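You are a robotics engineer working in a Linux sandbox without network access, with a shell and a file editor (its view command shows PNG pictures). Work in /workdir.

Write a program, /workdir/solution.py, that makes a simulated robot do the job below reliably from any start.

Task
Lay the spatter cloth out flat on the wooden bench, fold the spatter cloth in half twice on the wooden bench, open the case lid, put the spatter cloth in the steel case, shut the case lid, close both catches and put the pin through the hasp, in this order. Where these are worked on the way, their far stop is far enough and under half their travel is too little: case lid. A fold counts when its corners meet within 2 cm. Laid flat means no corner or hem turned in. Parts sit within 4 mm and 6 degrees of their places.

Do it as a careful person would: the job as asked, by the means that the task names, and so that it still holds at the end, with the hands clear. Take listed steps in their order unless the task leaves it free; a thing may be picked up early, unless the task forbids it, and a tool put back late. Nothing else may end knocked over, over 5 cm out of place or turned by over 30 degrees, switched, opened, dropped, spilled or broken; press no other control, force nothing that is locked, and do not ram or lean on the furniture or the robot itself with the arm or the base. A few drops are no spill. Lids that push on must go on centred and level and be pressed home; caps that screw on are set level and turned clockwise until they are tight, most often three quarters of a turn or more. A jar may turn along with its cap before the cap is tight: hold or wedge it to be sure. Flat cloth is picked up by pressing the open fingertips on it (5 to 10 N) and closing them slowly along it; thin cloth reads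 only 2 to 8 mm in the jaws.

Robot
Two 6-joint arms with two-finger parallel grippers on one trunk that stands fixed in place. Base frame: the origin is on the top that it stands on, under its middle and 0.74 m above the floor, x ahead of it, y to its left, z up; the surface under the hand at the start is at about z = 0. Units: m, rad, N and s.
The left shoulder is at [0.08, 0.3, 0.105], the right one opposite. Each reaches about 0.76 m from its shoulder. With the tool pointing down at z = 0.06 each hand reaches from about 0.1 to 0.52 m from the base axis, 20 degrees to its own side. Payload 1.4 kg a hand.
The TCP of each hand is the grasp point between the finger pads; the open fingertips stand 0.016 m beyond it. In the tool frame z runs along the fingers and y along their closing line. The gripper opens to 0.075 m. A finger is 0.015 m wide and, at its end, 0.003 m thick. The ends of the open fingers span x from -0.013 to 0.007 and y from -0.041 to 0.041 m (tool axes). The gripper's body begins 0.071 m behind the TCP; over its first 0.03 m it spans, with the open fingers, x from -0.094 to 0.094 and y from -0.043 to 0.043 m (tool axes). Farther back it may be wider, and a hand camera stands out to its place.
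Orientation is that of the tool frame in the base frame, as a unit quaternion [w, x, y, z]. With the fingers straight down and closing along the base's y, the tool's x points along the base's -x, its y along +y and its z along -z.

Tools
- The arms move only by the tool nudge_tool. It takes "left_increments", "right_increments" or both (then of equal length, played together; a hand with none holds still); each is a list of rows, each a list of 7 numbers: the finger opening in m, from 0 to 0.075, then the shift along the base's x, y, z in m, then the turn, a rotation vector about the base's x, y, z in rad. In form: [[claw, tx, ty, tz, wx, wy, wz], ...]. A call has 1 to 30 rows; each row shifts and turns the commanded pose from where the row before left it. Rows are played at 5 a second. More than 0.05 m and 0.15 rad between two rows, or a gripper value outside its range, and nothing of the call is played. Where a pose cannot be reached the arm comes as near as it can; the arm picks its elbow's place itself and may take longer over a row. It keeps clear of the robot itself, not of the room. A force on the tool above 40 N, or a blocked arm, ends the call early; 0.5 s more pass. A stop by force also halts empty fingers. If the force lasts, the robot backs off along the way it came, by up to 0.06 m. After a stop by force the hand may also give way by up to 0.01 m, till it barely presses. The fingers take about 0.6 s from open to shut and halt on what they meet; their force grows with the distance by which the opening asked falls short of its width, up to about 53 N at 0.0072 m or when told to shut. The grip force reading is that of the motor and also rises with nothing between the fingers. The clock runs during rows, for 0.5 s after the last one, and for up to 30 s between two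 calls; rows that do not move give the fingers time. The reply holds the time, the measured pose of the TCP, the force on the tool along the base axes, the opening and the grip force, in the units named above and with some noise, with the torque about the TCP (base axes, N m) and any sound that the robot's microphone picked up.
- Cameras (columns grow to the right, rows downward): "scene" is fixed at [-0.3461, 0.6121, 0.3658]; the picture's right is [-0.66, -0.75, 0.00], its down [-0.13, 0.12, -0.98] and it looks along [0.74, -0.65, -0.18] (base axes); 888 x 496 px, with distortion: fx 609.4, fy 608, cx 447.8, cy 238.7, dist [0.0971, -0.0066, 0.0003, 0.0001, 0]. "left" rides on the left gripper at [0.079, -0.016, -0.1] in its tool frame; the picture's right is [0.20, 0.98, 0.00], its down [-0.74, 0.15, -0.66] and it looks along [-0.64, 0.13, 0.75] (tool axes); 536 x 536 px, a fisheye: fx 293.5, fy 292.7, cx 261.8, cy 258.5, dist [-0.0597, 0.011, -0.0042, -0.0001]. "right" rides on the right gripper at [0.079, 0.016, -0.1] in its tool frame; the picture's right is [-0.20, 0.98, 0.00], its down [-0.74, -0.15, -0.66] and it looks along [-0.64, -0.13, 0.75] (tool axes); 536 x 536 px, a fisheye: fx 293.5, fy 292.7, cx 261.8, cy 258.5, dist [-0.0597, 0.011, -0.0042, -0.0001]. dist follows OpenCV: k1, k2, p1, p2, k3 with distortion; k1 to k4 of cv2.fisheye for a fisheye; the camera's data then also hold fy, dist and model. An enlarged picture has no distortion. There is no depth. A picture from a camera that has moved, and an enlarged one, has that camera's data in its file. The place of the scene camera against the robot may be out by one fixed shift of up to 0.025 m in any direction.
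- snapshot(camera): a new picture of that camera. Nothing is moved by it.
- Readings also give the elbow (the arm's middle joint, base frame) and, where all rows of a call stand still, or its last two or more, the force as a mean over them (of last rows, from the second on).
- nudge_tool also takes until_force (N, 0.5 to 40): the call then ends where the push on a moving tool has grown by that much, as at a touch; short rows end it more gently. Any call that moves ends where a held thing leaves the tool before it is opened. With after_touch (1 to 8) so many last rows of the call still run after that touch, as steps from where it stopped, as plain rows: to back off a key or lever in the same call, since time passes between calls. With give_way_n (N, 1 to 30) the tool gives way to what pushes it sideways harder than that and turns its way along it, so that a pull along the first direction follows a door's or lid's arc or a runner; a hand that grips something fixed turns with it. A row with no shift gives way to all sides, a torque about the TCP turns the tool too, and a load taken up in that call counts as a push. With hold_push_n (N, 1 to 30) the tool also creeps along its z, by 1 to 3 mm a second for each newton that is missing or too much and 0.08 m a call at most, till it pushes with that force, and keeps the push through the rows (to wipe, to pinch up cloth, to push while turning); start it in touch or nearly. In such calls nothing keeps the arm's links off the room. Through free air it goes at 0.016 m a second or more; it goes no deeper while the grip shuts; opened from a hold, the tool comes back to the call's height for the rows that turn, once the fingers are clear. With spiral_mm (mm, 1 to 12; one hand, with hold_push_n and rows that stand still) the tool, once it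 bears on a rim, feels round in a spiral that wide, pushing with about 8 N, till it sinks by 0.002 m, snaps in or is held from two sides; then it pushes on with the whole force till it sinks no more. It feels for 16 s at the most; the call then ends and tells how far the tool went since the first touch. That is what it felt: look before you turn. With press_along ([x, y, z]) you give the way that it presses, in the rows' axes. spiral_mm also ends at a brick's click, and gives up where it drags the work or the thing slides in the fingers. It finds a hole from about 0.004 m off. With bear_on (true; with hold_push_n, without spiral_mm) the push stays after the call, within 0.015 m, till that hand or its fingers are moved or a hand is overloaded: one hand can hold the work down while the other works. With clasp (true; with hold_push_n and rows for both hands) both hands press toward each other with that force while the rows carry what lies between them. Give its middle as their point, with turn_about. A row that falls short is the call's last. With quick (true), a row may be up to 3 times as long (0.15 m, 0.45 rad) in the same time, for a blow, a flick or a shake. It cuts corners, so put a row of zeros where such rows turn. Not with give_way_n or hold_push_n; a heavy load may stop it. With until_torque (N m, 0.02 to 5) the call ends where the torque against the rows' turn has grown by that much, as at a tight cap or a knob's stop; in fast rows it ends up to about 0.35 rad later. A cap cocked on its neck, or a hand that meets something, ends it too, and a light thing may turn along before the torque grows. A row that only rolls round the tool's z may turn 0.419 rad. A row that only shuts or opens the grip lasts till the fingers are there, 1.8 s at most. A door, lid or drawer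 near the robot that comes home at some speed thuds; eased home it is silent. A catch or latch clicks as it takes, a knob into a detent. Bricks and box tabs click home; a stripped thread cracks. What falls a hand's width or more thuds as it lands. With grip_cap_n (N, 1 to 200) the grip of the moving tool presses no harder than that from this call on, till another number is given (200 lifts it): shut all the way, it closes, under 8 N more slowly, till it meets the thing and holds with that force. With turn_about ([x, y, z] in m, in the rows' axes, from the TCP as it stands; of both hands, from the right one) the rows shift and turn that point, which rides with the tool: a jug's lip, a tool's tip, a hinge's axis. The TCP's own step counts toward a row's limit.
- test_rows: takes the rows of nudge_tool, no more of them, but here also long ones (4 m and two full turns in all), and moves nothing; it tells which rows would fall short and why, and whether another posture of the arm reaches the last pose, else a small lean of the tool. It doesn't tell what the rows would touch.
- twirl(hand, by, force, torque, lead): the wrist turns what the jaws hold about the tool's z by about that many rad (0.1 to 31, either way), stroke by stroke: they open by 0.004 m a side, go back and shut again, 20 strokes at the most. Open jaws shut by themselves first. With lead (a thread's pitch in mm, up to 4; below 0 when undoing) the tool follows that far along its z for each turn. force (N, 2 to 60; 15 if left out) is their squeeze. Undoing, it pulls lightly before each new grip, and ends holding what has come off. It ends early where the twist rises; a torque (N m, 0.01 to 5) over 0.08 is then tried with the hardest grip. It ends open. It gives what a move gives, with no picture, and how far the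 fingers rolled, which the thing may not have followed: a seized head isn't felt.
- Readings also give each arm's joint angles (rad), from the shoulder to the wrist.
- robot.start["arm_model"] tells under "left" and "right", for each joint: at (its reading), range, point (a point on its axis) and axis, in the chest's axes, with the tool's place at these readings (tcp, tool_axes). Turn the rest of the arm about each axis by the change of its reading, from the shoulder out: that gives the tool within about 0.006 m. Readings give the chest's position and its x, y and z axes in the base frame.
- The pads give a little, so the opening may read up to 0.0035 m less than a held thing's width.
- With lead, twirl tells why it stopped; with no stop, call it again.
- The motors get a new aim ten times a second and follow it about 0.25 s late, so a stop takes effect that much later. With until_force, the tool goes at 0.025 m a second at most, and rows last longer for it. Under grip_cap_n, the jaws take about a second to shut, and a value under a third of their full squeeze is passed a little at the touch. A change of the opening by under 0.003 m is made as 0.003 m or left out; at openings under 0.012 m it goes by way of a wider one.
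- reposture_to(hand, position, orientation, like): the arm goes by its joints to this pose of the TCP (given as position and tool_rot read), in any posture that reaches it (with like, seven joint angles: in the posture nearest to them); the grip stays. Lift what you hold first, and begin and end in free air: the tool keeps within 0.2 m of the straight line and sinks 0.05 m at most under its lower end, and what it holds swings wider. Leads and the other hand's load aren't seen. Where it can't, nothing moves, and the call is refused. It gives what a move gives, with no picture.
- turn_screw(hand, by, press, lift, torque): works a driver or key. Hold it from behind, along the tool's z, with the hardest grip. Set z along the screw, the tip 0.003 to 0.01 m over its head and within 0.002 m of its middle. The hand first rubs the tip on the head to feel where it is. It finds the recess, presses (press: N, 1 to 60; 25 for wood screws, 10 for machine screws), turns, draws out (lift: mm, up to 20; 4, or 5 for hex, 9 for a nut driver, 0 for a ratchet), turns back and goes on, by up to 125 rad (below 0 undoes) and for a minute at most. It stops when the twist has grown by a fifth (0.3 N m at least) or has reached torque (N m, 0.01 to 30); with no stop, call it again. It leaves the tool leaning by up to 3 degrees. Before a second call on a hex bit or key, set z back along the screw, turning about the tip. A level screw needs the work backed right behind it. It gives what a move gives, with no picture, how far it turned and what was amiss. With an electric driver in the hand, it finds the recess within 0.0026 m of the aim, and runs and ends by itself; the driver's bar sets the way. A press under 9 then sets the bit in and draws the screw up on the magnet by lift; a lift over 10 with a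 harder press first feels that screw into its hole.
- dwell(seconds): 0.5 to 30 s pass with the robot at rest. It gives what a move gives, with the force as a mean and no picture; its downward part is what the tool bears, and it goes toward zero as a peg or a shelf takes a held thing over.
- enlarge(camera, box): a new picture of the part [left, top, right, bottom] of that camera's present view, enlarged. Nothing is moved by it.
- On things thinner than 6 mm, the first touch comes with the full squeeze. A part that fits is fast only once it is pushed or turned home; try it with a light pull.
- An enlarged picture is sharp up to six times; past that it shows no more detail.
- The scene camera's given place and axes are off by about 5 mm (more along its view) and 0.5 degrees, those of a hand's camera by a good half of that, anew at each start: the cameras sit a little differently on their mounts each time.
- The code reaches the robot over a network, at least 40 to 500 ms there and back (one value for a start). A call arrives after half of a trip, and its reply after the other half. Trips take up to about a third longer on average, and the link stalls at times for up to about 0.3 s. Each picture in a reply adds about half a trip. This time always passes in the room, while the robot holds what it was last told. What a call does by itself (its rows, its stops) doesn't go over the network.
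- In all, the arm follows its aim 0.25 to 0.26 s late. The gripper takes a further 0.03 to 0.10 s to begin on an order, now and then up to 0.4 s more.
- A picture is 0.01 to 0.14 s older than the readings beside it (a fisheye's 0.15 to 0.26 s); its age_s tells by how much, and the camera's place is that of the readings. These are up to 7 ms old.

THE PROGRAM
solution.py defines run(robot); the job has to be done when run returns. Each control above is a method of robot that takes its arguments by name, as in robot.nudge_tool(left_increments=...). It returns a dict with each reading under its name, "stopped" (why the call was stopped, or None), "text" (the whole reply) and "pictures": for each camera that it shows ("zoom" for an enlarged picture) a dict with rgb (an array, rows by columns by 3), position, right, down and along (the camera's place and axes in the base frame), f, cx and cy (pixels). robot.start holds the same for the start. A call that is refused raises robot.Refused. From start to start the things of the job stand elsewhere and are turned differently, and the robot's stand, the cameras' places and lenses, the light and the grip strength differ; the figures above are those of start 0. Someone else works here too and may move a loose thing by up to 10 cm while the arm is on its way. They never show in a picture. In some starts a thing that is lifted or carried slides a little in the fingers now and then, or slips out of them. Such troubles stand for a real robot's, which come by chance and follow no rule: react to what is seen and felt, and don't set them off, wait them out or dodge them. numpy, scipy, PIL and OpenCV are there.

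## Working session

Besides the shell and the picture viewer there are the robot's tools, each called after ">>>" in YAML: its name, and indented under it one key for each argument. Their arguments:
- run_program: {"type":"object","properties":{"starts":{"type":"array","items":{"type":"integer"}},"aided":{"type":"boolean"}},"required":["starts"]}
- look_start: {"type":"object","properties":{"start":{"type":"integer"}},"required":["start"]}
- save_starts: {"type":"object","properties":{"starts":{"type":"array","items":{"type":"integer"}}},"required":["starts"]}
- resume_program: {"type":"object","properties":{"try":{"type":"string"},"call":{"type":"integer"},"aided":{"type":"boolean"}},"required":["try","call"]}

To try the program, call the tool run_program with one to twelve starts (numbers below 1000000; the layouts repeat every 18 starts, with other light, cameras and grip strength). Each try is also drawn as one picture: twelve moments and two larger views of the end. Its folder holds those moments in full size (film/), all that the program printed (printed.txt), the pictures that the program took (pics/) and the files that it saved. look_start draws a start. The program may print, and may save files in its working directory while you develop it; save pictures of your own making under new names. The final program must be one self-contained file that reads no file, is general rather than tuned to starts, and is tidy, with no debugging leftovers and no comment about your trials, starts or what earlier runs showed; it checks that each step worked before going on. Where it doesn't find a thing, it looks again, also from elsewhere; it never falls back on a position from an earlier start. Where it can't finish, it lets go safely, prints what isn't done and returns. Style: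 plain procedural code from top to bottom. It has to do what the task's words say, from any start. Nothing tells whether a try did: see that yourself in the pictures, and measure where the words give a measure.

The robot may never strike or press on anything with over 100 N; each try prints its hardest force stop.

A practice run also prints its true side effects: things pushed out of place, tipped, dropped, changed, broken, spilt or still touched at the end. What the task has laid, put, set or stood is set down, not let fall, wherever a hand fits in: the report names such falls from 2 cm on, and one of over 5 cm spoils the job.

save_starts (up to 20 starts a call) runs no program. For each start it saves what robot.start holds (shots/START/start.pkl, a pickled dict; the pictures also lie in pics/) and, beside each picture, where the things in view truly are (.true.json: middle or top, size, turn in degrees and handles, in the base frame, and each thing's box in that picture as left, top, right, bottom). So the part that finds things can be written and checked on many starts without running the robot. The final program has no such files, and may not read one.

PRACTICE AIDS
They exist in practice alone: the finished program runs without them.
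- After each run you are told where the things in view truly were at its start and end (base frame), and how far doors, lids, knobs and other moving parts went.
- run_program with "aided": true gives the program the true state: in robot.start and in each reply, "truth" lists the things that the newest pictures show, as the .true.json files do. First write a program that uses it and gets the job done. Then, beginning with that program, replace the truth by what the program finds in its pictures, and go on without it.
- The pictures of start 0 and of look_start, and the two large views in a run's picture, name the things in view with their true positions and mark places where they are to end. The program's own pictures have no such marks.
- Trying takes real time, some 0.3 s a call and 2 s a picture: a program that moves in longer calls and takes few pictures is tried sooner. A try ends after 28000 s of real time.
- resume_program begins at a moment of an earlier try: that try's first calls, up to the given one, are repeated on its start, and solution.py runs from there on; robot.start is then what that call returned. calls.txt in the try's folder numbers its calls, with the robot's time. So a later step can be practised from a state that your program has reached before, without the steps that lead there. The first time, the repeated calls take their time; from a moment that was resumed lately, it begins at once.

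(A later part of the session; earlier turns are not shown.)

```bash
cd /workdir && cat src/c_move.py src/a_geom.py
```

```text
# ---------------------------------------------------------------- keeping clear

# The case's frame has x along the hinge and y from the catches to the hinge. The bench's frame is the case's as it
# is first found. In it, these bound the free bench:
LEAFLET_X, TRAY_X, TRAY_Y, FIXTURE_Y = 0.12, -0.025, -0.507, 0.2
PILE = 0.09  # what lies loose on the bench is no higher


def from_frame(frame, x, y, z):
    return np.stack(np.broadcast_arrays(x, y, z), -1) @ turn(2, frame[2]).T + [frame[0], frame[1], 0]


def to_frame(frame, points):
    return (np.asarray(points, float) - [frame[0], frame[1], 0]) @ turn(2, frame[2])


def at_case(x, y, z=0.0):
    return from_frame(S.case, x, y, z)


def at_bench(x, y, z=0.0):
    return from_frame(S.bench, x, y, z)


def in_bench(points):
    return to_frame(S.bench, points)


def body(hand, q, grip, errors=None):
    """Centres and radii of spheres that cover the arm. The fingers come first and the upper arm last."""
    errors = S.errors[hand] if errors is None else errors
    half = grip / 2
    finger = ((0.002, 0.002, 0.012, 0.004), (-0.002, 0.003, 0, 0.008), (-0.008, 0.004, -0.015, 0.012),
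              (-0.012, 0.007, -0.035, 0.016), (-0.006, 0.012, -0.058, 0.015), (-0.04, 0.008, -0.052, 0.02),
              (-0.08, 0.012, -0.06, 0.014))
    gripper = [[x, side * (half + y), z, r] for x, y, z, r in finger for side in (1, -1)]
    gripper += [[x, y, -0.083, 0.017] for x in (-0.078, -0.044, -0.012) for y in (-0.03, 0.03)]
    gripper += [[-0.07, 0, -0.105, 0.03], [-0.044, 0, -0.115, 0.034], [-0.044, 0, -0.15, 0.034],
                [0.03, -0.008 * SIDE[hand], -0.11, 0.01], [0.085, -0.016 * SIDE[hand], -0.104, 0.02]]
    parts = ([[0, 0, z, 0.038] for z in (0, 0.07, 0.14, 0.2)],
             [[0, 0, 0, 0.05]] + [[-0.06, 0, z, 0.035] for z in (0.05, 0.11, 0.17)],
             [[-0.07, 0, 0, 0.044], [-0.03, 0, -0.04, 0.035], [0, 0, -0.074, 0.045]], gripper)
    centres = [origin[..., None, :] + np.array(part)[:, :3] @ np.swapaxes(R, -1, -2)
               for (origin, R), part in zip(links(hand, q + errors[:6]), parts)]
    radii = np.concatenate([np.array(part)[:, 3] for part in parts[::-1]])
    return np.concatenate(centres[::-1], -2) + errors[6:9], radii


def box_distance(points, low, high):
    gap = np.maximum(np.array(low) - points, points - np.array(high))
    return size(np.maximum(gap, 0)) + np.minimum(gap.max(-1), 0)


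def own_clearance(hand, q, grip, other):
    """How far the arm keeps from the robot itself, beyond the room that the robot insists on."""
    centres, radii = body(hand, q, grip, np.zeros(9))
    own = size(centres[..., :-4, None, :] - centres[..., None, -4:-1, :]).min(-1) - radii[-1] - 0.012
    own[..., -4:] = 1
    centres, radii = centres[..., :-4, :], radii[:-4]
    gaps = [own, size(centres[..., :2]) - np.where(centres[..., 2] < 0.12, 0.062, 0.04)]
    gaps += [box_distance(centres, [0.025, y - 0.1, -1], [0.095, y + 0.1, 0.07]) - 0.017 for y in (-0.3, 0.3)]
    if other is not False:
        other = joints(OTHER[hand]) if other is True else other
        theirs, their_radii = body(OTHER[hand], other, S.grip[OTHER[hand]], np.zeros(9))
        squares = (centres ** 2).sum(-1)[..., None] + (theirs ** 2).sum(-1)[..., None, :]
        apart = np.sqrt(abs(squares - 2 * centres @ np.swapaxes(theirs, -1, -2)))
        gaps.append((apart - their_radii).min(-1) - 0.015)
    return (np.min(gaps, 0) - radii).min(-1)


def case_boxes():
    """The ring, the catches, and the shut case with its handle or the walls and lid of the open one."""
    boxes = [([-0.14, -0.087], [-0.106, -0.063, 0.056]), ([-0.088, -0.14], [0.088, -0.106, 0.06])]
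    boxes += [([x - 0.018, -0.168], [x + 0.018, -0.106, 0.042]) for x in (-0.07, 0.07)]
    if not S.lid_open:
        return boxes + [([-0.112, -0.115], [0.112, 0.12, 0.056]), ([-0.052, -0.072], [0.052, -0.058, 0.088])]
    boxes += [([x - 0.003, -0.115], [x + 0.003, 0.115, 0.05]) for x in (-0.109, 0.109)]
    boxes += [([-0.112, y], [0.112, 0.19, z]) for y, z in ((0.106, 0.09), (0.115, 0.16), (0.13, 0.29))]
    return boxes + [([-0.112, -0.115], [0.112, -0.106, 0.05])]


def clearance(hand, q, grip=OPEN, floor=0.0, case=True, other=True):
    """The arm's least distance from the room. The bench counts as `floor` high, and not for the fingers at 0."""
    centres, radii = body(hand, q, grip)
    local, radii = in_bench(centres[..., :-4, :]), radii[:-4]
    bench = local[..., 2] - floor
    if floor == 0:
        bench[..., :8] = 1
    boxes = [([-1, -2], [TRAY_X, TRAY_Y, 0.012]), ([-1, -2], [TRAY_X, TRAY_Y - 0.02, 0.045]), ([-1, FIXTURE_Y], [1, 2, 0.075])]
    gaps = [bench, 0.866 * (LEAFLET_X - local[..., 0]) + 0.5 * local[..., 2]]
    gaps += [box_distance(local, [*low, -1], high) for low, high in boxes]
    if case:
        local = to_frame(S.case, centres[..., :-4, :])
        gaps += [box_distance(local, [*low, -1], high) for low, high in case_boxes()]
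    return np.nan_to_num(np.minimum((np.min(gaps, 0) - radii).min(-1), own_clearance(hand, q, grip, other)), nan=-1.0)


# ---------------------------------------------------------------- moving

def joints(hand):
    return read_joints(S.reply, hand)


def tip_pose(hand):
    p, R = true_tool(hand, joints(hand), S.errors[hand])
    return p + R @ TIP, R


def joints_at(hand, tip, R):
    return readings_for(hand, tip - R @ TIP, R)


def width(hand):
    return S.reply[hand + "_grip_width"]


def angle_between(A, B):
    return np.arccos(np.clip(((A * B).sum((-1, -2)) - 1) / 2, -1, 1))


def hand_axes(yaw, lean=0.0):
    """Fingers down and closing across the heading `yaw`, their tips leaning forward along it."""
    return turn(2, yaw) @ turn(1, -np.asarray(lean)) @ DOWN


def play(rows, **options):
    """Send rows to the hands. Returns why they were stopped, if they were."""
    for first in range(0, max(map(len, rows.values())), 30):
        part = {hand: np.array(r[first:first + 30], float) for hand, r in rows.items()}
        S.reply = S.robot.nudge_tool(**{hand + "_increments": r.tolist() for hand, r in part.items()}, **options)
        S.grip.update({hand: r[-1, 0] for hand, r in part.items()})
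        if S.reply["stopped"]:
            return S.reply["stopped"]
    return None


def follow(paths, step=0.035, grip=None, **options):
    """Run the hands together along finely spaced paths of joint readings, at most `step` a row."""
    poses = {hand: forward(hand, path) for hand, path in paths.items()}
    if any(np.isnan(p).any() for p, _ in poses.values()):
        raise Failed("a place is out of reach")
    effort = np.max([np.maximum(size(np.diff(p, axis=0)) / step, angle_between(R[1:], R[:-1]) / 0.135)
                     for p, R in poses.values()], 0)
    effort = np.r_[0, np.cumsum(effort + 1e-6)]
    marks = np.linspace(0, effort[-1], int(effort[-1]) + 2)
    rows = {}
    for hand, path in paths.items():
        p, R = forward(hand, np.stack([np.interp(marks, effort, joint) for joint in np.transpose(path)], -1))
        turns = Rotation.from_matrix(R[1:] @ R[:-1].transpose(0, 2, 1)).as_rotvec()
        rows[hand] = np.c_[np.full(len(turns), S.grip[hand] if grip is None else grip), np.diff(p, axis=0), turns]
    return play(rows, **options)


def through(waypoints, pieces=12):
    """A finely spaced path through joint waypoints."""
    return np.concatenate([np.linspace(a, b, pieces, axis=-2) for a, b in zip(waypoints, waypoints[1:])], -2)


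def line(hand, tip, R=None):
    """The joint path on which the fingertips go straight to a place."""
    start, R0 = tip_pose(hand)
    share = np.linspace(0, 1, 25)[:, None]
    turning = np.zeros(3) if R is None else Rotation.from_matrix(R @ R0.T).as_rotvec()
    return joints_at(hand, start + share * (tip - start), spin(share * turning) @ R0)


def go(hand, tip, R=None, **options):
    return follow({hand: line(hand, tip, R)}, **options)


def shift(hands, by, step=0.03, **options):
    """Move the hands by a vector without turning them."""
    count = int(size(np.array(by, float)) / step) + 1
    return play({hand: [[S.grip[hand], *np.divide(by, count), 0, 0, 0]] * count for hand in hands}, **options)


def settle(aims, within=0.0012):
    """Take out what the soft joints leave between the fingertips and their aims."""
    for gain in (1, 0.8, 0.6, 0.5):
        misses = {hand: aim - tip_pose(hand)[0] for hand, aim in aims.items()}
        rows = {hand: [[S.grip[hand], *miss * min(gain, 0.03 / size(miss)), 0, 0, 0]]
                for hand, miss in misses.items() if size(miss) > within}
        if not rows or play(rows):
            return


def fingers(hands, openings, **options):
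    return play({hand: [[opening, 0, 0, 0, 0, 0, 0] for opening in openings] for hand in hands}, **options)


def travel(hand, goal, grip=None, floor=PILE):
    """Take the arm through free air to the joint readings `goal`, round what is in the way."""
    start = joints(hand)
    spread = np.linspace(0, 0.7, 240)[:, None] * [1, 1, 1, 1, 0.5, 0.3]
    vias = np.clip((start + goal) / 2 + spread * S.random.normal(size=spread.shape), JOINT_LOW + 0.06, JOINT_HIGH - 0.06)
    paths = through([start + 0 * vias, vias, goal + 0 * vias], 9)
    tight = np.maximum(0.03 - clearance(hand, paths, floor=floor), 0) + 0.3 * np.maximum(0.05 - joint_room(paths), 0)
    via = vias[np.argmin(size(vias - start) + size(vias - goal) + 1000 * (tight ** 2).sum(1) + 10 * tight.sum(1))]
    if follow({hand: through([start, via, goal], 20)}, step=0.045, grip=grip):
        raise Failed(f"the {hand} arm met something on its way")
    return size(forward(hand, joints(hand))[0] - forward(hand, goal)[0]) < 0.03


def park(hand):
    """Fold the arm back over its own base."""
    travel(hand, np.array([0.1 * SIDE[hand], -0.5, 1.95, 1.2, 0, 0]), grip=OPEN)


# ---------------------------------------------------------------- looking

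def arms_in_sight(hand, q):
    """The spheres that can hide something from this hand's camera: its own arm above the wrist, and the other arm."""
    (own, own_radii), (theirs, their_radii) = body(hand, q, OPEN), body(OTHER[hand], joints(OTHER[hand]), OPEN)
    fixed = np.r_[theirs, [arm_base(h) - 0.05 * UP for h in SIDE]]
    fixed = np.broadcast_to(fixed, own.shape[:-2] + fixed.shape)
    return np.concatenate([own[..., -8:, :], fixed], -2), np.r_[own_radii[-8:], their_radii, 0.05, 0.05] + 0.008


def look(hand, box=None):
    """A picture from a hand's camera, with the camera's true place."""
    if box is None:
        view = S.robot.snapshot(camera=hand)["pictures"][hand]
    else:
        view = S.robot.enlarge(camera=hand, box=[int(b) for b in box])["pictures"]["zoom"]
    view = dict(view, hand=hand, q=joints(hand), grip=width(hand), arms=arms_in_sight(hand, joints(hand)))
    view["eye"], view["axes"] = true_camera(hand, view["q"], S.errors[hand])
    keep_view(view)  # dev
    return view


def viewpoints(hand, target, near, far, count=6000, slants=(0, 1)):
    """Reachable joint readings from which the camera sees the target above the fingers."""
    slant, bearing, roll, distance = S.random.uniform([slants[0], 0, 0, near], [slants[1], 7, 7, far], (count, 4)).T
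    camera = turn(2, bearing) @ turn(1, np.pi - slant) @ turn(2, roll)
    eye = target - camera[..., 2] * distance[:, None]
    eye0, axes0 = true_camera(hand, joints(hand), S.errors[hand])
    p0, R0 = true_tool(hand, joints(hand), S.errors[hand])
    R = camera @ turn(0, -0.48) @ axes0.T @ R0
    q = readings_for(hand, eye + R @ (R0.T @ (p0 - eye0)), R)
    good = joint_room(q) > 0.1
    good[good] = clearance(hand, q[good], floor=PILE) > 0.025
    return q[good]


def behind_arms(eye, directions, centres, radii):
    centres = centres - eye[..., None, :]
    grazing = np.sqrt(np.maximum((centres ** 2).sum(-1) - radii ** 2, 0))
    return (directions @ np.swapaxes(centres, -1, -2) > grazing[..., None, :]).any(-1)


def shows(hand, q, spots):
    """Which spots the camera has in clear sight at joint readings q, and the way from it to each."""
    eye, axes = true_camera(hand, q, S.errors[hand])
    lens = S.robot.start["pictures"][hand]
    ways = spots - eye[..., None, :]
    u, v = np.moveaxis(to_pixels(lens, ways @ axes) - [lens["cx"], lens["cy"]], -1, 0)
    clear = (np.hypot(u, v) < 245) & (v < 0.6 * np.maximum(0, abs(u) - 100) - 55)
    return clear & ~behind_arms(eye, unit(ways), *arms_in_sight(hand, q)), ways


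def look_over(hand, spots, views=(), distance=0.35, from_side=False):
    """Take the picture that adds most to what the views so far show of these spots."""
    spots = np.reshape(spots, (-1, 3))
    q = viewpoints(hand, spots.mean(0), 0.6 * distance, 1.5 * distance, 8000, (1.2, 1.7) if from_side else (0, 1))
    if len(q) == 0:
        raise Failed("there is no view of a place")
    clear, ways = shows(hand, q, spots)
    worth = clear * abs(from_side - unit(ways)[..., 2] ** 2) * np.minimum(distance / size(ways), 1)
    for view in views:
        seen, old_ways = shows(view["hand"], view["q"], spots)
        worth *= np.where(seen, 0.4 * np.minimum(size(unit(ways) - unit(old_ways)) / 0.45, 1), 1)
    travel(hand, q[np.argmax(worth.sum(1) / (1 + 0.04 * size(q - joints(hand))))], grip=OPEN)
    return look(hand)


def square(middle, side, count=5):
    """A level grid of spots about a point."""
    steps = np.linspace(-side / 2, side / 2, count)
    return middle + np.array([[x, y, 0] for x in steps for y in steps])


def rough_case(view):
    """The place (x, y, yaw) of the shut case, if this view shows most of it."""
    mask = case_mask(view)
    if mask is None:
        return None
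    points = on_plane(view, outline(mask), CASE_TOP)[:, :2]
    middle, sides, angle = cv2.minAreaRect(points.astype(np.float32) * 1000)
    if min(sides) < 150 or max(sides) > 330:
        return None
    yaws = np.radians(angle) + np.arange(4) * np.pi / 2
    lid = np.stack(np.meshgrid(np.linspace(-0.05, 0.05, 20), np.linspace(-0.09, -0.04, 20), [0.075]), -1)[:, :, 0]
    dark = view["rgb"][..., 1] < 0.6 * np.median(view["rgb"][mask][:, 1])
    handle = [sample(view, dark, lid @ turn(2, yaw).T + np.r_[middle, 0] / 1000).mean() + np.cos(yaw) for yaw in yaws]
    return np.r_[np.array(middle) / 1000, (yaws[np.argmax(handle)] + np.pi) % (2 * np.pi) - np.pi]


def find_case():
    """Find the case, and from views all round it what the readings of each arm are out by."""
    rest = {hand: joints(hand) for hand in SIDE}
    for hand in SIDE:
        shift([hand], [-0.08, 0, 0.02])
        park(hand)
    for hand, y in (("left", 0.1), ("right", -0.1), ("left", 0.3), ("right", -0.3)):
        case = rough_case(look_over(hand, square([0.35, y, 0], 0.3)))
        if case is not None:
            break
        park(hand)
    else:
        raise Failed("the case was not found")
    S.case, S.bench, views = case, case, []
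    for _ in range(2):
        for hand in ("left", "right"):
            park(OTHER[hand])
            q = viewpoints(hand, at_case(0, 0, CASE_TOP), 0.2, 0.45, 12000)
            chosen = [q[0]]
            while len(chosen) < 10:
                chosen.append(q[np.argmax(size((q[:, None] - chosen) * [2, 1.5, 1.5, 1.5, 1, 0.7]).min(1))])
            while chosen:
                travel(hand, chosen.pop(np.argmin(size(chosen - joints(hand)))))
                views.append(look(hand))
        S.case, S.errors, left_over = fit_errors(views, S.case, rest)
        note("case", S.case, "left over", np.percentile(left_over, [50, 80, 100]) * 293, len(left_over))  # dev
        if np.percentile(left_over, 80) < 0.008:
            S.bench = S.case
            return
    raise Failed("the views of the case do not agree")


def locate_case(hand):
    """Look where the case now stands. True if its outline is that of the shut case."""
    park(OTHER[hand])
    views, rim = [], at_case(*np.meshgrid(*[np.linspace(-CASE_HALF, CASE_HALF, 3)] * 2), CASE_TOP / 2)
    for count in range(1, 5):
        views.append(look_over(hand, rim, views, 0.3))
        lines = [(view["eye"], case_outline(view) @ view["axes"].T) for view in views]
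        if count == 1 or sum(len(line) for _, line in lines) < 120:
            continue
        case = S.case
        for scale in (0.04, 0.01, 0.003):
            fit = least_squares(outline_misses, case, x_scale=[0.02, 0.02, 0.05], loss="cauchy", f_scale=scale, args=(lines,))
            case = fit.x
        note("locate", case - S.case, np.percentile(abs(fit.fun), [50, 70, 90]), len(fit.fun), D.truth["steel case"]["centre"], D.truth["steel case"]["yaw"])  # dev
        if np.percentile(abs(fit.fun), 70) < 0.008:
            S.case = case
            return True
    return False


def begin(robot):
    S.robot, S.reply = robot, robot.start
    S.grip = {hand: OPEN for hand in SIDE}
    S.errors = {hand: 0 * ERROR_SPREAD for hand in SIDE}
    S.random = np.random.default_rng(0)
    S.case = S.bench = np.array([0.36, 0.1, 0.0])
    S.lid_open, S.held, S.pin = False, {}, None
"""Lay the spatter cloth flat, fold it twice, shut it in the steel case, close the catches and pin the hasp."""
import itertools
from types import SimpleNamespace

import cv2
import numpy as np
from scipy.ndimage import label, map_coordinates
from scipy.optimize import least_squares
from scipy.spatial.transform import Rotation

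# ---------------------------------------------------------------- the arms

SIDE = {"left": 1.0, "right": -1.0}
OTHER = {"left": "right", "right": "left"}
JOINT_LOW = np.array([-2.5, -1.536, 0.4, -1.536, -1.536, -2.059])
JOINT_HIGH = np.array([2.5, 2.059, 3.054, 1.536, 1.536, 2.059])
DOWN = np.diag([-1.0, 1.0, -1.0])
UP = np.array([0.0, 0.0, 1.0])
TIP = np.array([0.003, 0.0, 0.016])  # between the fingertips, in tool axes
OPEN = 0.075

S = SimpleNamespace()  # what the program knows of the robot and the bench


class Failed(Exception):
    """A step could not be done."""


def unit(v):
    v = np.asarray(v, float)
    return v / (np.linalg.norm(v, axis=-1, keepdims=True) + 1e-12)


def size(v):
    return np.linalg.norm(v, axis=-1)


def turn(axis, angle):
    """Rotation matrices about the x, y or z axis (0, 1, 2)."""
    angle = np.asarray(angle, float)
    i, j = (axis + 1) % 3, (axis + 2) % 3
    R = np.zeros(angle.shape + (3, 3))
    R[..., axis, axis] = 1
    R[..., i, i] = R[..., j, j] = np.cos(angle)
    R[..., j, i] = np.sin(angle)
    R[..., i, j] = -np.sin(angle)
    return R


def spin(vector):
    return Rotation.from_rotvec(vector).as_matrix()


def arm_base(hand):
    return np.array([0.06, 0.3 * SIDE[hand], 0.105])


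def links(hand, q):
    """Origin and axes of the upper arm, the forearm, the wrist and the tool at joint angles q."""
    q = np.moveaxis(np.asarray(q, float), -1, 0)
    post = turn(2, q[0])
    upper = post @ turn(1, q[1])
    fore = upper @ turn(1, q[2])
    wrist = fore @ turn(1, q[3])
    tool = wrist @ turn(0, q[4]) @ turn(2, q[5])
    shoulder = arm_base(hand) + post @ [0.02, 0, 0]
    elbow = shoulder + upper @ [0, 0, 0.264]
    swivel = elbow + fore @ [-0.06, 0, 0.245] + wrist @ [0, 0, 0.074]
    return (shoulder, upper), (elbow, fore), (swivel, wrist), (swivel + tool @ [0.044, 0, 0.1663], tool)


def forward(hand, q):
    return links(hand, q)[3]


def inverse(hand, p, R):
    """Joint angles for TCP poses; NaN where the arm is too short."""
    w = p - R @ [0.044, 0, 0.1663] - arm_base(hand)
    post = np.arctan2(w[..., 1], w[..., 0])
    M = turn(2, -post) @ R
    pitch = (np.arctan2(M[..., 0, 2], M[..., 2, 2]) + 1) % (2 * np.pi) - 1
    out = size(w[..., :2]) - 0.02 - 0.074 * np.sin(pitch)
    up = w[..., 2] - 0.074 * np.cos(pitch)
    a, b = 0.264, np.hypot(0.06, 0.245)
    cosine = (out ** 2 + up ** 2 - a ** 2 - b ** 2) / (2 * a * b)
    bend = np.arccos(np.where(abs(cosine) > 1, np.nan, cosine))
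    lift = np.arctan2(out, up) - np.arctan2(b * np.sin(bend), a + b * np.cos(bend))
    elbow = bend + np.arctan2(0.06, 0.245)
    swing = -np.arcsin(np.clip(M[..., 1, 2], -1, 1))
    return np.stack([post, lift, elbow, pitch - lift - elbow, swing, np.arctan2(M[..., 1, 0], M[..., 1, 1])], -1)


def joint_room(q):
    """How far the tightest joint is from its limit, or the wrist from over the base; negative out of reach."""
    pitch = np.cumsum(q[..., 1:4], -1)
    out = 0.02 + np.sin(pitch) @ [0.264, 0.245, 0.074] - 0.06 * np.cos(pitch[..., 1])
    return np.nan_to_num(np.minimum(np.minimum(q - JOINT_LOW, JOINT_HIGH - q).min(-1), 4 * (out - 0.05)), nan=-1.0)


def read_joints(reply, hand):
    j, s = reply[hand + "_joint angles"], -SIDE[hand]
    return np.array([s * j[0], j[1], j[3], j[4], s * (j[5] - np.pi / 2), s * j[6]])


def true_tool(hand, q, errors):
    """The true TCP pose at readings q. errors: joint offsets, base shift, camera shift and turn, base tilt."""
    p, R = forward(hand, q + errors[:6])
    tilt = spin([*errors[15:], 0])
    return (p - arm_base(hand)) @ tilt.T + arm_base(hand) + errors[6:9], tilt @ R


def readings_for(hand, p, R):
    """The joint readings at which the TCP truly has this pose."""
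    errors = S.errors[hand]
    tilt = spin([*errors[15:], 0])
    return inverse(hand, (p - arm_base(hand) - errors[6:9]) @ tilt + arm_base(hand), tilt.T @ R) - errors[:6]


def true_camera(hand, q, errors):
    p, R = true_tool(hand, q, errors)
    s = SIDE[hand]
    along, right = unit([-0.643, 0.133 * s, 0.754]), unit([0.203 * s, 0.979, 0])
    down = unit(np.cross(along, right))
    mount = np.column_stack([np.cross(down, along), down, along])
    return p + R @ ([0.079, -0.0163 * s, -0.1002] + errors[9:12]), R @ spin(errors[12:15]) @ mount


# ---------------------------------------------------------------- the cameras

def to_pixels(view, X):
    """Pixels of points given in the camera's own axes."""
    r = np.hypot(X[..., 0], X[..., 1]) + 1e-12
    if view.get("model") == "fisheye":
        t = np.minimum(np.arctan2(r, X[..., 2]), 1.5)
        scale = t * np.polyval([*view["dist"][3::-1], 1], t * t) / r
    else:
        scale = 1 / np.maximum(X[..., 2], 1e-6)
    return X[..., :2] * scale[..., None] * [view["f"], view.get("fy", view["f"])] + [view["cx"], view["cy"]]


def to_rays(view, pixels):
    """Directions of pixels in the camera's own axes."""
    xy = (np.asarray(pixels, float) - [view["cx"], view["cy"]]) / [view["f"], view.get("fy", view["f"])]
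    t = r = size(xy)[..., None]
    if view.get("model") == "fisheye":
        for _ in range(8):
            t = np.minimum(r / np.polyval([*view["dist"][3::-1], 1], t * t), 1.5)
    else:
        t = np.arctan(r)
    return np.concatenate([unit(xy) * np.sin(t), np.cos(t)], -1)


def project(view, points):
    return to_pixels(view, (np.asarray(points, float) - view["eye"]) @ view["axes"])


def rays(view, pixels):
    return to_rays(view, pixels) @ view["axes"].T


def on_plane(view, pixels, z):
    d = rays(view, pixels)
    return view["eye"] + d * ((z - view["eye"][2]) / np.minimum(d[..., 2:], -1e-6))


def sample(view, image, points):
    """The values of an image of this view at a grid of points in the room."""
    uv = project(view, points).astype(np.float32)
    return cv2.remap(image.astype(np.float32), uv[..., 0], uv[..., 1], cv2.INTER_LINEAR)
```

```bash
cd /workdir && cat src/e_see.py src/f_flat.py
```

```text
# ---------------------------------------------------------------- seeing the cloth

CLOTH = 0.303  # its side
CELL = 0.001
MAP_X, MAP_Y = np.arange(-0.40, 0.25, CELL), np.arange(-0.70, 0.0, CELL)  # in the bench's frame


def tints(view):
    """How much redder than green, and how much greener than blue, each pixel is; and the same for the wood."""
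    rgb = np.log(cv2.GaussianBlur(view["rgb"].astype(np.float32), (0, 0), 0.8) + 3)
    red, yellow = rgb[..., 0] - rgb[..., 1], rgb[..., 1] - rgb[..., 2]
    wood = (red > 0.08) & (red < 0.33) & (yellow > 0.2) & (yellow < 0.55)
    usual = (np.median(red[wood]), np.median(yellow[wood])) if wood.sum() > 3000 else (0.2, 0.35)
    return red - usual[0], yellow - usual[1]


def orangeness(view):
    """About 1 on the cloth and 0 on the wood."""
    red, yellow = tints(view)
    return np.where(red > yellow + 0.4, 0, (red - 0.4 * yellow) / 0.21)


def wooden(view):
    red, yellow = tints(view)
    return (abs(red) < 0.1) & (abs(yellow) < 0.17) & (orangeness(view) < 0.5)


def unhidden(view):
    """The pixels that are inside the lens's circle and not behind the fingers or an arm."""
    mask = np.zeros(view["rgb"].shape[:2], np.uint8)
    cv2.circle(mask, (int(view["cx"]), int(view["cy"])), 272, 1, -1)
    mask[:3] = mask[:, :3] = mask[:, -3:] = mask[355:] = 0
    p, R = true_tool(view["hand"], view["q"], S.errors[view["hand"]])
    finger = np.array([[0.009, -0.002, 0.019], [0.009, 0.006, 0.019], [0.009, 0.03, -0.054], [0.009, 0.03, -0.07],
                       [-0.05, -0.002, -0.06], [-0.013, -0.002, 0.016]]) + [0, view["grip"] / 2, 0]
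    for side in (1, -1):
        cv2.fillPoly(mask, [project(view, p + (finger * [1, side, 1]) @ R.T).round().astype(np.int32)], 0)
    small = rays(view, np.mgrid[0:mask.shape[0]:4, 0:mask.shape[1]:4][::-1].transpose(1, 2, 0) + 1.5)
    hidden = behind_arms(view["eye"], small.reshape(-1, 3), *view["arms"]).reshape(small.shape[:2])
    return mask * ~cv2.resize(hidden.astype(np.uint8), mask.shape[::-1], interpolation=cv2.INTER_NEAREST).astype(bool)


def map_points(z=0.001):
    return at_bench(MAP_X[:, None], MAP_Y, z)


def from_map(pixels, z=0.001):
    return at_bench(MAP_X[0] + CELL * pixels[..., 1], MAP_Y[0] + CELL * pixels[..., 0], z)


def cloth_map(views, z=0.001):
    """The bench cells that the cloth covers in every view that shows them."""
    points = map_points(z)
    seen = [sample(view, unhidden(view), points) > 0.99 for view in views]
    orange = np.min([np.where(s, sample(view, orangeness(view), points), 9) for view, s in zip(views, seen)], 0)
    seen = np.any(seen, 0)
    mask = cv2.morphologyEx((seen & (orange > 0.5)).astype(np.uint8), cv2.MORPH_CLOSE, np.ones((5, 5)))
    parts = blobs(mask, 3000)
    return cv2.drawContours(0 * mask, [outline(parts[0])], -1, 1, -1) if parts else None


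def corners_of(mask):
    """The sharp, square corners of an outline, each with its two straight edges and how far these run."""
    line = from_map(outline(mask).astype(float))
    run = np.r_[0, np.cumsum(size(np.diff(line[::5], axis=0)))]
    line = np.stack([np.interp(np.arange(0, run[-1], CELL), np.interp(np.arange(len(line)) / 5, np.arange(len(run)), run), c)
                     for c in line.T], -1)
    ahead, behind = unit(np.roll(line, -18, 0) - line), unit(np.roll(line, 18, 0) - line)
    sharp = np.where(np.cross(ahead, behind)[:, 2] > 0, (ahead * behind).sum(1), -1)
    found = []
    for k in np.nonzero((sharp > -0.55) & (sharp >= np.max([np.roll(sharp, s) for s in range(-14, 15)], 0)))[0]:
        edges = []
        for way in (1, -1):
            side = line[(k + way * np.arange(4, 330)) % len(line)]
            for count in (22, 30, 45, 70, 100, 130, 160, 190, 210, 230, 250, 270, 290):
                middle = side[:count].mean(0)
                along = np.linalg.svd(side[:count] - middle, full_matrices=False)[2][0]
                bow = size(np.cross(side[:count] - middle, along)).max()
                if count > 22 and bow > 0.0015 + 0.015 * count * CELL:
                    break
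                if count <= 45:
                    edge = dict(middle=middle, along=along * np.sign(along @ (middle - line[k])), bow=bow)
                edge["run"] = (count + 4) * CELL
            edges.append(edge)
        a, b = edges
        skew = np.arcsin(np.clip(a["along"] @ b["along"], -1, 1))
        if abs(skew) < 0.6:
            gone = np.linalg.lstsq(np.c_[a["along"], -b["along"]], b["middle"] - a["middle"], rcond=None)[0][0]
            point = a["middle"] + gone * a["along"]
            doubt = abs(skew) / 0.2 + size(line - point).min() / 0.004 + (a["bow"] + b["bow"]) / 0.004
            found.append(dict(point=point, edges=edges, inward=unit(a["along"] + b["along"]), doubt=doubt))
    return found


def roughness(view, points):
    """How strongly the cloth's shading breaks at a grid of points 1 mm apart: hems and creases stand out."""
    shade = np.log(sample(view, view["rgb"].sum(-1, dtype=np.float32), points) + 10)
    return abs(cv2.GaussianBlur(shade, (0, 0), 1.2) - cv2.GaussianBlur(shade, (0, 0), 3))


def corners_in(view):
    """The corners that one view shows clear of anything that hides the cloth, with how rough each is."""
    mask, found = cloth_map([view]), []
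    for corner in [] if mask is None else corners_of(mask):
        a, b = (edge["along"] for edge in corner["edges"])
        steps = np.arange(-0.006, 0.06, CELL)
        patch = corner["point"] + steps[:, None, None] * a + steps[:, None] * b
        seen = sample(view, unhidden(view), patch) > 0.99
        if seen[:25, :25].all():
            inner = roughness(view, patch[10:, 10:])[3:-10, 3:-10][seen[13:-10, 13:-10]]
            found.append(dict(corner, rough=np.percentile(inner, 97)))
    return found


def sure_corners(views):
    """The corners on which views from different sides agree, and which so lie on the bench; the surest first."""
    sightings = sorted((c for view in views for c in corners_in(view)), key=lambda c: c["doubt"])
    sure = []
    while sightings:
        first = sightings[0]
        alike = [size(c["point"] - first["point"]) < 0.01 and c["inward"] @ first["inward"] > 0.9 for c in sightings]
        group = [c for c, same in zip(sightings, alike) if same]
        sightings = [c for c, same in zip(sightings, alike) if not same]
        if len(group) > 1:
            points, rough = np.array([c["point"] for c in group]), min(c["rough"] for c in group)
            doubt = np.mean([c["doubt"] for c in group]) + size(points.std(0)) / 0.003 + min(rough / 0.06, 1.5)
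            sure.append(dict(first, point=points.mean(0), rough=rough, doubt=doubt))
    return sorted(sure, key=lambda c: c["doubt"])


def survey(middle):
    """Views of the cloth, sought first about `middle`, that show all its rim twice; and its outline."""
    park("left")
    views, spots = [], square(middle, 0.36)
    for _ in range(5):
        views.append(look_over("right", spots, views))
        mask = cloth_map(views)
        if mask is None:
            spots = square(middle, 0.5, 7)
            continue
        rim = outline(cv2.dilate(mask, np.ones((15, 15))))
        spots = from_map(rim[::len(rim) // 36])
        if (np.sum([shows("right", view["q"], spots)[0] for view in views], 0) >= 2).all():
            break
    if mask is None:
        raise Failed("the cloth was not found")
    return views, mask


def rim_of(mask):
    return from_map(outline(mask).astype(float))


def middle_of(mask):
    return from_map(np.argwhere(mask).mean(0)[::-1], 0)


def corner_near(view, point, inward, reach=0.03):
    """The square corner that a view shows about a point, as (place, inward), or None."""
    steps, fits = np.arange(-reach, reach + 0.02, CELL), []
    orange, clear = np.clip(orangeness(view), 0, 1), unhidden(view)
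    for angle in np.arange(-0.3, 0.31, 0.05):
        a, b = level(heading(inward) + angle - np.pi / 4), level(heading(inward) + angle + np.pi / 4)
        patch = point + steps[:, None, None] * a + steps[:, None] * b
        seen = (sample(view, clear, patch) > 0.99) & (size(patch - point - 0.01 * inward) < reach + 0.008)
        votes = (2 * sample(view, orange, patch) - 1) * seen
        within = votes[::-1, ::-1].cumsum(0).cumsum(1)[::-1, ::-1]
        i, j = np.unravel_index(np.argmax(within), within.shape)
        wrong = np.maximum(votes, 0).sum() - within[i, j]
        edges = min(seen[max(i - 3, 0), j:j + 25].sum(), seen[i:i + 25, max(j - 3, 0)].sum())
        if min(i, j) > 2 and edges > 8 and within[i, j] > 120 and wrong < 0.15 * within[i, j]:
            fits.append((wrong, patch[i, j] - CELL / 2 * (a + b), unit(a + b)))
    note("corner_near", *((min(f[0] for f in fits), min(fits, key=lambda fit: fit[0])[1] - point) if fits else ()))  # dev
    return min(fits, key=lambda fit: fit[0])[1:] if fits else None


def into_cloth(corners):
    """The way into the cloth from the hem between a left and a right corner."""
    return np.cross(UP, unit(corners["right"] - corners["left"]) * [1, 1, 0])


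def end_in(views, corners, reach=0.04):
    """Fit a square end as broad as these corners are apart to the bare wood that the views show round it.

    Returns its corners, and how far inside it the wood reaches on average."""
    middle, breadth = (corners["left"] + corners["right"]) / 2, size(corners["right"] - corners["left"])
    ahead, aside = np.arange(-reach, reach + 0.02, CELL), np.arange(-breadth / 2 - reach, breadth / 2 + reach, CELL)
    layers = [(view, wooden(view) * clear, (orangeness(view) > 0.5) * clear) for view in views for clear in [unhidden(view)]]
    count, fits = int(breadth / CELL), []
    for angle in np.arange(-0.25, 0.251, 0.01):
        way = level(heading(into_cloth(corners)) + angle)
        patch = middle + ahead[:, None, None] * way + aside[:, None] * np.cross(way, UP)
        wood = np.max([sample(view, bare, patch) for view, bare, _ in layers], 0)
        cloth = np.max([sample(view, orange, patch) for view, _, orange in layers], 0) * (1 - wood)
        wood_in, cloth_in = (cells[::-1].cumsum(0)[::-1].cumsum(1) for cells in (wood, cloth))
        wood_in, cloth_in = (cells[:, count:] - cells[:, :-count] for cells in (wood_in, cloth_in))
        cost = 2 * wood_in + cloth.sum() - cloth_in
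        i, j = np.unravel_index(np.argmin(cost), cost.shape)
        ends = {"left": patch[i, j] - CELL / 2 * way, "right": patch[i, j + count] - CELL / 2 * way}
        fits.append((cost[i, j], ends, wood_in[i, j] / count * CELL if cloth_in[i, j] > 8 * count else 1))
    return min(fits, key=lambda fit: fit[0])[1:]


def bundle(mask):
    """The least rectangle round an outline: its corners from the near left one counterclockwise, and its sides."""
    box = from_map(cv2.boxPoints(cv2.minAreaRect(outline(mask))))
    box = box[np.argsort((heading(box - box.mean(0)) - S.bench[2] - np.pi / 2) % (2 * np.pi))]
    return box, size(box[[1, 3]] - box[0])


def spread_of(mask):
    """The share of the whole cloth's area that an outline covers."""
    return mask.sum() * (CELL / CLOTH) ** 2


def turn_between(before, after):
    """By how much an outline has turned counterclockwise since an earlier one."""
    angles, reaches = np.radians(np.arange(0, 360, 5)), []
    for mask in (before, after):
        rim = rim_of(mask) - middle_of(mask)
        reaches.append([(size(rim) * (abs(wrap(heading(rim) - angle)) < 0.07)).max() for angle in angles])
    steps = np.arange(-4, 28)
    return angles[1] * steps[np.argmax([np.corrcoef(np.roll(reaches[0], k), reaches[1])[0, 1] for k in steps])]


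# ---------------------------------------------------------------- sliding the cloth on the bench

LANE = -0.33  # the middle line of the free bench, in the bench's frame


def out_from_robot(x):
    """The case frame's x for a place so far ahead of the robot."""
    return x - S.bench[0]


def away():
    return level(S.bench[2])


def plan_stroke(hand, start, end, shun=(0, 0, 0), other=False):
    """How the shut fingertips best slide from start to end, the hand leaning away from the direction `shun`.

    Returns the cost, the joint readings above the start, and those along the way."""
    share = np.array([0, 0, 0.33, 0.67, 1, 1])
    points = start + share[:, None] * (end - start) + np.array([HOVER, 0, 0, 0, 0, HOVER])[:, None] * UP
    best = np.zeros(5)
    for spread in (1, 0.4, 0.15):
        tries = best + np.linspace(0, spread, 150)[:, None] ** 0.5 * S.random.normal(size=(150, 5)) * [0.5, 0.3, 0.35, 0.2, 1.2]
        lean, swing = (tries[:, [k]] + tries[:, [k + 1]] * (share - 0.5) for k in (0, 2))
        R = hand_axes(heading(points - arm_base(hand)), lean) @ turn(0, swing) @ turn(2, tries[:, 4:])
        q = joints_at(hand, points, R)
        cost = 2 + 2 * R[..., 2, 2] - 0.7 * R[..., 2] @ shun + 0.25 * (R[..., 0] @ unit(end - start)) ** 2
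        cost = cost.mean(1) + strain(hand, q, 0, other=other).max(1) + 0.01 * tries[:, 4] ** 2
        best, path = tries[np.argmin(cost)], q[np.argmin(cost)]
    return SimpleNamespace(hand=hand, cost=cost.min(), above=path[0], whole=path, path=path[1:-1], start=start, end=end)


def set_on(stroke, push, from_outside=0.0):
    """Press the shut fingertips on the start of a stroke, coming in low from `from_outside` ahead of it."""
    hand, ahead = stroke.hand, from_outside * unit(stroke.end - stroke.start)
    R = true_tool(hand, stroke.above, S.errors[hand])[1]
    hover(hand, stroke.start + ahead, R, 0)
    if from_outside:
        go(hand, stroke.start + ahead + 0.014 * UP)
        settle({hand: stroke.start + ahead + 0.012 * UP}, 0.003)
    bear_down({hand: stroke.start}, push)


def slide(strokes, push):
    return follow({s.hand: through(s.path, 6) for s in strokes}, 0.012, hold_push_n=push, press_along=[0, 0, -1])


def lift_off(hands):
    ease(hands, 0.03)
    shift(hands, 0.04 * UP)


def drag(moves, from_outside=0.0):
    """Press the cloth and slide it, with both hands at once if they can. moves: for each hand, start and end."""
    strokes, other = {}, False
    for hand in ("left", "right", "left") if len(moves) > 1 else moves:
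        strokes[hand] = plan_stroke(hand, *moves[hand], other=other)
        other = strokes[hand].whole
    turns = [list(strokes.values())]
    if max(stroke.cost for stroke in turns[0]) > 3:
        turns = [[min((plan_stroke(hand, *move) for hand in SIDE), key=lambda stroke: stroke.cost)] for move in moves.values()]
    for strokes in turns:
        note("drag", *(x for s in strokes for x in (s.hand, s.cost, in_bench(s.start), in_bench(s.end))))  # dev
        if max(stroke.cost for stroke in strokes) <= 3:
            if len(strokes) == 1:
                park(OTHER[strokes[0].hand])
            for stroke in strokes[::-1]:
                set_on(stroke, 6, from_outside)
            slide(strokes, 6)
            lift_off([stroke.hand for stroke in strokes])


def turn_cloth(middle, to, angle, push=5):
    """Press the open fingertips on the middle of the cloth, and turn it as they slide it to another place."""
    share = np.linspace(0, 1, 25)
    points = middle + share[:, None] * (to - middle)
    R = hand_axes(heading(middle - arm_base("right")) + np.linspace(-0.8, 0.8, 9)[:, None] + (share - 0.5) * angle)
    paths = joints_at("right", points, R)
    costs = strain("right", paths, OPEN).max(1) + 0.01 * abs(paths[..., 5]).max(1)
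    note("turn", angle, costs.min())  # dev
    if not costs.min() < 3:
        return drag({"right": (middle, to)})
    hover("right", middle + 0.02 * UP, R[np.argmin(costs), 0], OPEN)
    bear_down({"right": middle + 0.003 * UP}, push)
    follow({"right": paths[np.argmin(costs)]}, 0.012, hold_push_n=push, press_along=[0, 0, -1])
    lift_off(["right"])


def near_edge(hand):
    """The bench frame's x from which on a hand can pinch a corner at its side of the lane."""
    for x in out_from_robot(np.arange(0.15, 0.26, 0.01)):
        point = grip_place(hand, at_bench(x, LANE + SIDE[hand] * CLOTH / 2), S.bench[2])
        if stance(hand, point, S.bench[2], BITE + GAP, other=False)[1] < 0.15:
            break
    return x


def push_back(corners):
    """Slide corners that lie too near the robot away from it. True if there were any."""
    short = {hand: S.near[hand] - in_bench(corner)[0] for hand, corner in corners.items()}
    if max(short.values()) < 0.01:
        return False
    starts = {hand: corner * [1, 1, 0] + 0.062 * away() + 0.03 * SIDE[hand] * np.cross(away(), UP)
              for hand, corner in corners.items() if short[hand] > -0.01}
    drag({hand: (start, start + (max(short.values()) + 0.012) * away()) for hand, start in starts.items()})
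    return True


# ---------------------------------------------------------------- taking a hem and laying it down

INSET = 0.018  # from a corner to the grip, along the hem
BITE, GAP = 0.038, 0.012  # from the hem to the finger on the cloth, and to the finger on the bench
TUCK = 0.031  # how far the hem springs out from the fingertips when they open
HANG = 0.273  # how far the cloth hangs below them


def grip_place(hand, corner, way):
    """Where a hand pinches a corner, closing along the heading `way` into the cloth."""
    return corner * [1, 1, 0] + (BITE - GAP) / 2 * level(way) + INSET * level(way - SIDE[hand] * np.pi / 2)


def is_bare(view, point):
    spots = square(point, 0.01)[None]
    return sample(view, wooden(view) * unhidden(view), spots).mean() > 0.7


def take_corners(ends, tilt=0.0, scoop=False):
    """Pinch two corners, each across its own hem as far as the arms allow. True if both are held."""
    square_on = heading(into_cloth({hand: end["point"] for hand, end in ends.items()}))
    for share in (1, 0.6, 0.3, 0):
        ways = {hand: square_on + share * wrap(heading(end["inward"]) + SIDE[hand] * np.pi / 4 - square_on)
                for hand, end in ends.items()}
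        points = {hand: grip_place(hand, end["point"], ways[hand]) for hand, end in ends.items()}
        axes, cost = stances(points, ways, BITE + GAP, tilt)
        if cost < 2:
            break
    note("take", cost, share, wrap(ways["left"] - square_on), wrap(ways["right"] - square_on))  # dev
    if cost > 4:
        return False
    for hand in ("right", "left"):
        hover(hand, points[hand], axes[hand], BITE + GAP)
    for hand, end in ends.items():
        view = look(hand)
        seen = corner_near(view, end["point"], end["inward"])
        if seen is not None:
            points[hand] = grip_place(hand, seen[0], ways[hand])
        elif is_bare(view, end["point"] + 0.03 * end["inward"]):
            return False
    if not pinch(points, scoop * level(square_on)):
        let_go(SIDE)
        return False
    for hand in SIDE:
        turn_held([hand], S.bench[2] - ways[hand])
    return True


def hang(x):
    """Lift the held hem over the lane and draw it taut. Returns the places at x on the bench for the hands."""
    span = min(size(between_hands()), 0.26) - 0.01
    places = abreast(max(x, out_from_robot(0.31)), LANE, HANG + 0.03, span)
    carry({hand: [(tip_pose(hand)[0] + place) / 2 + 0.04 * UP, place] for hand, place in places.items()}, step=0.025)
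    if all(map(holds, SIDE)):
        span = stretch(0.266) - 0.004
    scene()  # dev
    return abreast(x, LANE, 0, span)


def draw(places, way, path, within=0.002, **options):
    """Take the hands through steps (ahead, height) from their places on the bench, and settle them at the last."""
    routes = {hand: [place + ahead * way + z * UP for ahead, z in path] for hand, place in places.items()}
    carry(routes, **options)
    settle({hand: route[-1] for hand, route in routes.items()}, within)


def lay_sheet():
    """Hang the cloth by its held hem and lay it down toward the robot."""
    reach = out_from_robot(0.45 + 0.2 * max(S.bench[1] - 0.095, 0))
    places = hang(min(LEAFLET_X - 0.015, S.near["right"] + CLOTH, reach))
    draw(places, -away(), [(-0.02, HANG + 0.01)], 0.006)
    draw(places, -away(), [(-0.01, HANG - 0.016), (0.03, HANG - 0.04), (0.13, HANG - 0.11), (0.21, 0.072), (HANG, RELEASE)])
    let_go(SIDE)


def lay_lower_half():
    """Hang the cloth by its held hem and lay its lower half down away from the robot. Returns the start's places."""
    places = hang(min(out_from_robot(0.27), LEAFLET_X - 0.19))
    draw(places, away(), [(-0.018, HANG + 0.014)], 0.004, step=0.012)
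    path = [(0.016, HANG - 0.014), (0.055, 0.235), (0.125, 0.18), (0.2, 0.1), (0.145, 0.092)]
    draw(places, away(), path, 0.006)
    return places


def swap_hems():
    """Lay the held cloth down so that its other hem lies nearest."""
    draw(lay_lower_half(), away(), [(0.1, 0.065), (0.085, RELEASE)], 0.006)
    let_go(SIDE)


# ---------------------------------------------------------------- laying the cloth flat

def near_ends(corners, mask):
    """The cloth's near left and near right corner; where none is seen, the rim's outermost point there."""
    rim, options = rim_of(mask), {}
    for hand, side in SIDE.items():
        inward = level(S.bench[2] - side * np.pi / 4)
        outermost = dict(point=rim[np.argmin(rim @ inward)], inward=inward, doubt=4.5, rough=1, seen=False)
        options[hand] = [dict(end, cost=end["doubt"] + (end["point"] - outermost["point"]) @ inward / 0.03 - 2 * end["inward"] @ inward)
                         for end in [outermost] + [dict(corner, seen=True) for corner in corners] if end["inward"] @ inward > 0.35]
    pairs = [(left, right) for left in options["left"] for right in options["right"]]
    return dict(zip(SIDE, min(pairs, key=lambda pair: pair[0]["cost"] + pair[1]["cost"] + 9 * (
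        pair[0]["inward"] @ pair[1]["inward"] < -0.7) + 20 * (size(pair[0]["point"] - pair[1]["point"]) < 0.09))))


def hems_between(corners, mask):
    """How doubtful it is that a whole hem lies straight between two corners, and these; the surest first."""
    hems, rim = [], rim_of(mask)
    for pair in itertools.permutations(corners, 2):
        ends = {hand: corner["point"] for hand, corner in zip(SIDE, pair)}
        way = into_cloth(ends)
        askew = [wrap(heading(corner["inward"]) - heading(way) + side * np.pi / 4) for corner, side in zip(pair, (1, -1))]
        short, bulge = CLOTH - size(ends["right"] - ends["left"]), -((rim - ends["left"]) @ way).min()
        hems.append((pair[0]["doubt"] + pair[1]["doubt"] + abs(np.array(askew)).sum() / 0.3 + max(short / 0.03, -short / 0.008)
                     + bulge / 0.015, ends))
    return sorted(hems, key=lambda hem: hem[0])


def best_hem(corners, mask, just_laid):
    """By how much the cloth must turn for the hem that is best to take to face the robot; None if none is seen."""
    options = []
    for doubt, ends in hems_between(corners, mask):
        angle = wrap(S.bench[2] - heading(into_cloth(ends)))
        note("hem", doubt, angle, *map(truth_of, ends.values())) if doubt < 18 else 0  # dev
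        if doubt < 14:
            options.append((doubt + 2.5 * abs(np.sin(angle)) + (0.5 if just_laid else -1.5) * np.cos(angle), angle))
    return min(options)[1] if options else None


def pull_out(ends):
    """Draw the two near corners toward the robot and apart."""
    moves = {}
    for hand, end in ends.items():
        start = end["point"] * [1, 1, 0] + (0.014 if end["seen"] and end["rough"] > 0.05 else 0.021) * end["inward"]
        x = in_bench(start)[0]
        x = min(x, np.clip(x - 0.035, S.near[hand] + 0.015, S.near["right"] + 0.035))
        moves[hand] = start, at_bench(x, LANE + SIDE[hand] * 0.131), end["inward"]
    drag(moves, 0.03)


def is_flat(mask):
    """True if an outline is that of the whole cloth, out to each corner."""
    rim, (box, _) = rim_of(mask), bundle(mask)
    corners = rim[np.argmax(rim @ (box - box.mean(0)).T, 0)]
    sides, diagonals = size(corners - np.roll(corners, 1, 0)), size(corners[:2] - corners[2:])
    note("flat?", spread_of(mask), sides, diagonals)  # dev
    return spread_of(mask) > 0.965 and sides.min() > 0.93 * CLOTH and diagonals.min() > 0.95 * np.sqrt(2) * CLOTH


def lane_middle():
    return at_bench(out_from_robot(0.315), LANE)


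def turn_heap(views, mask):
    """Turn the heap so that a corner of it points to the near left or the near right. Returns a new survey."""
    corners = sure_corners(views)
    aim = S.bench[2] + np.pi / 4 - (heading(corners[0]["inward"]) if corners else 0)
    to_turn = 1.7 + wrap(aim - 1.7, np.pi / 2)
    for _ in range(3):
        if to_turn < 0.55:
            break
        turn_cloth(middle_of(mask), lane_middle(), min(1.15 * to_turn, 2.3))
        before, (views, mask) = mask, survey(lane_middle())
        to_turn -= turn_between(before, mask)
        state("turned"); note("to_turn", to_turn)  # dev
    return views, mask


def take_near_corners(views, mask):
    """Draw out the two corners that lie nearest and pinch them. True if both are held."""
    pulls, tilts = 0, [0, 0, 0.05, -0.03, 0.05]
    while tilts:
        ends = near_ends(sure_corners(views), mask)
        span = size(ends["left"]["point"] - ends["right"]["point"])
        note("ends", span, *(x for e in ends.values() for x in (truth_of(e["point"]), e["doubt"], e["rough"])))  # dev
        if pulls < 2 and (span < 0.27 or max(end["rough"] for end in ends.values()) > 0.07):
            pull_out(ends)
            pulls += 1
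        else:
            tilt = tilts.pop(0)
            if (len(tilts) < 2 or not push_back({hand: end["point"] for hand, end in ends.items()})) and take_corners(ends, tilt):
                return True
            pulls -= len(tilts) == 2
        views, mask = survey(middle_of(mask))
        state("near")  # dev
    return False


def lay_flat():
    """Hang the cloth by two corners and lay it down, till it lies flat. Returns a survey of it."""
    just_laid, turns = False, 0
    for attempt in range(14):
        views, mask = survey(lane_middle())
        state("flat")  # dev
        if is_flat(mask):
            return views, mask
        angle = best_hem(sure_corners(views), mask, just_laid) if attempt else None
        if angle is None and spread_of(mask) < 0.42 and not attempt % 4:
            views, mask = turn_heap(views, mask)
        elif angle is not None and 0.55 < abs(angle) < 2.5 and turns < 3:
            turn_cloth(middle_of(mask), lane_middle(), np.clip(2 * angle, -2.3, 2.3))
            just_laid, turns = False, turns + 1
            continue
        swap = just_laid if angle is None else abs(angle) >= 2.5
        just_laid, turns = False, 0
        try:
            if take_near_corners(views, mask):
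                note("SWAP" if swap else "LAY")  # dev
                swap_hems() if swap else lay_sheet()
                just_laid = not swap
        except Failed:
            note("FAILED", traceback.format_exc()[-300:])  # dev
            put_down()
    raise Failed("the cloth does not lie flat")
```

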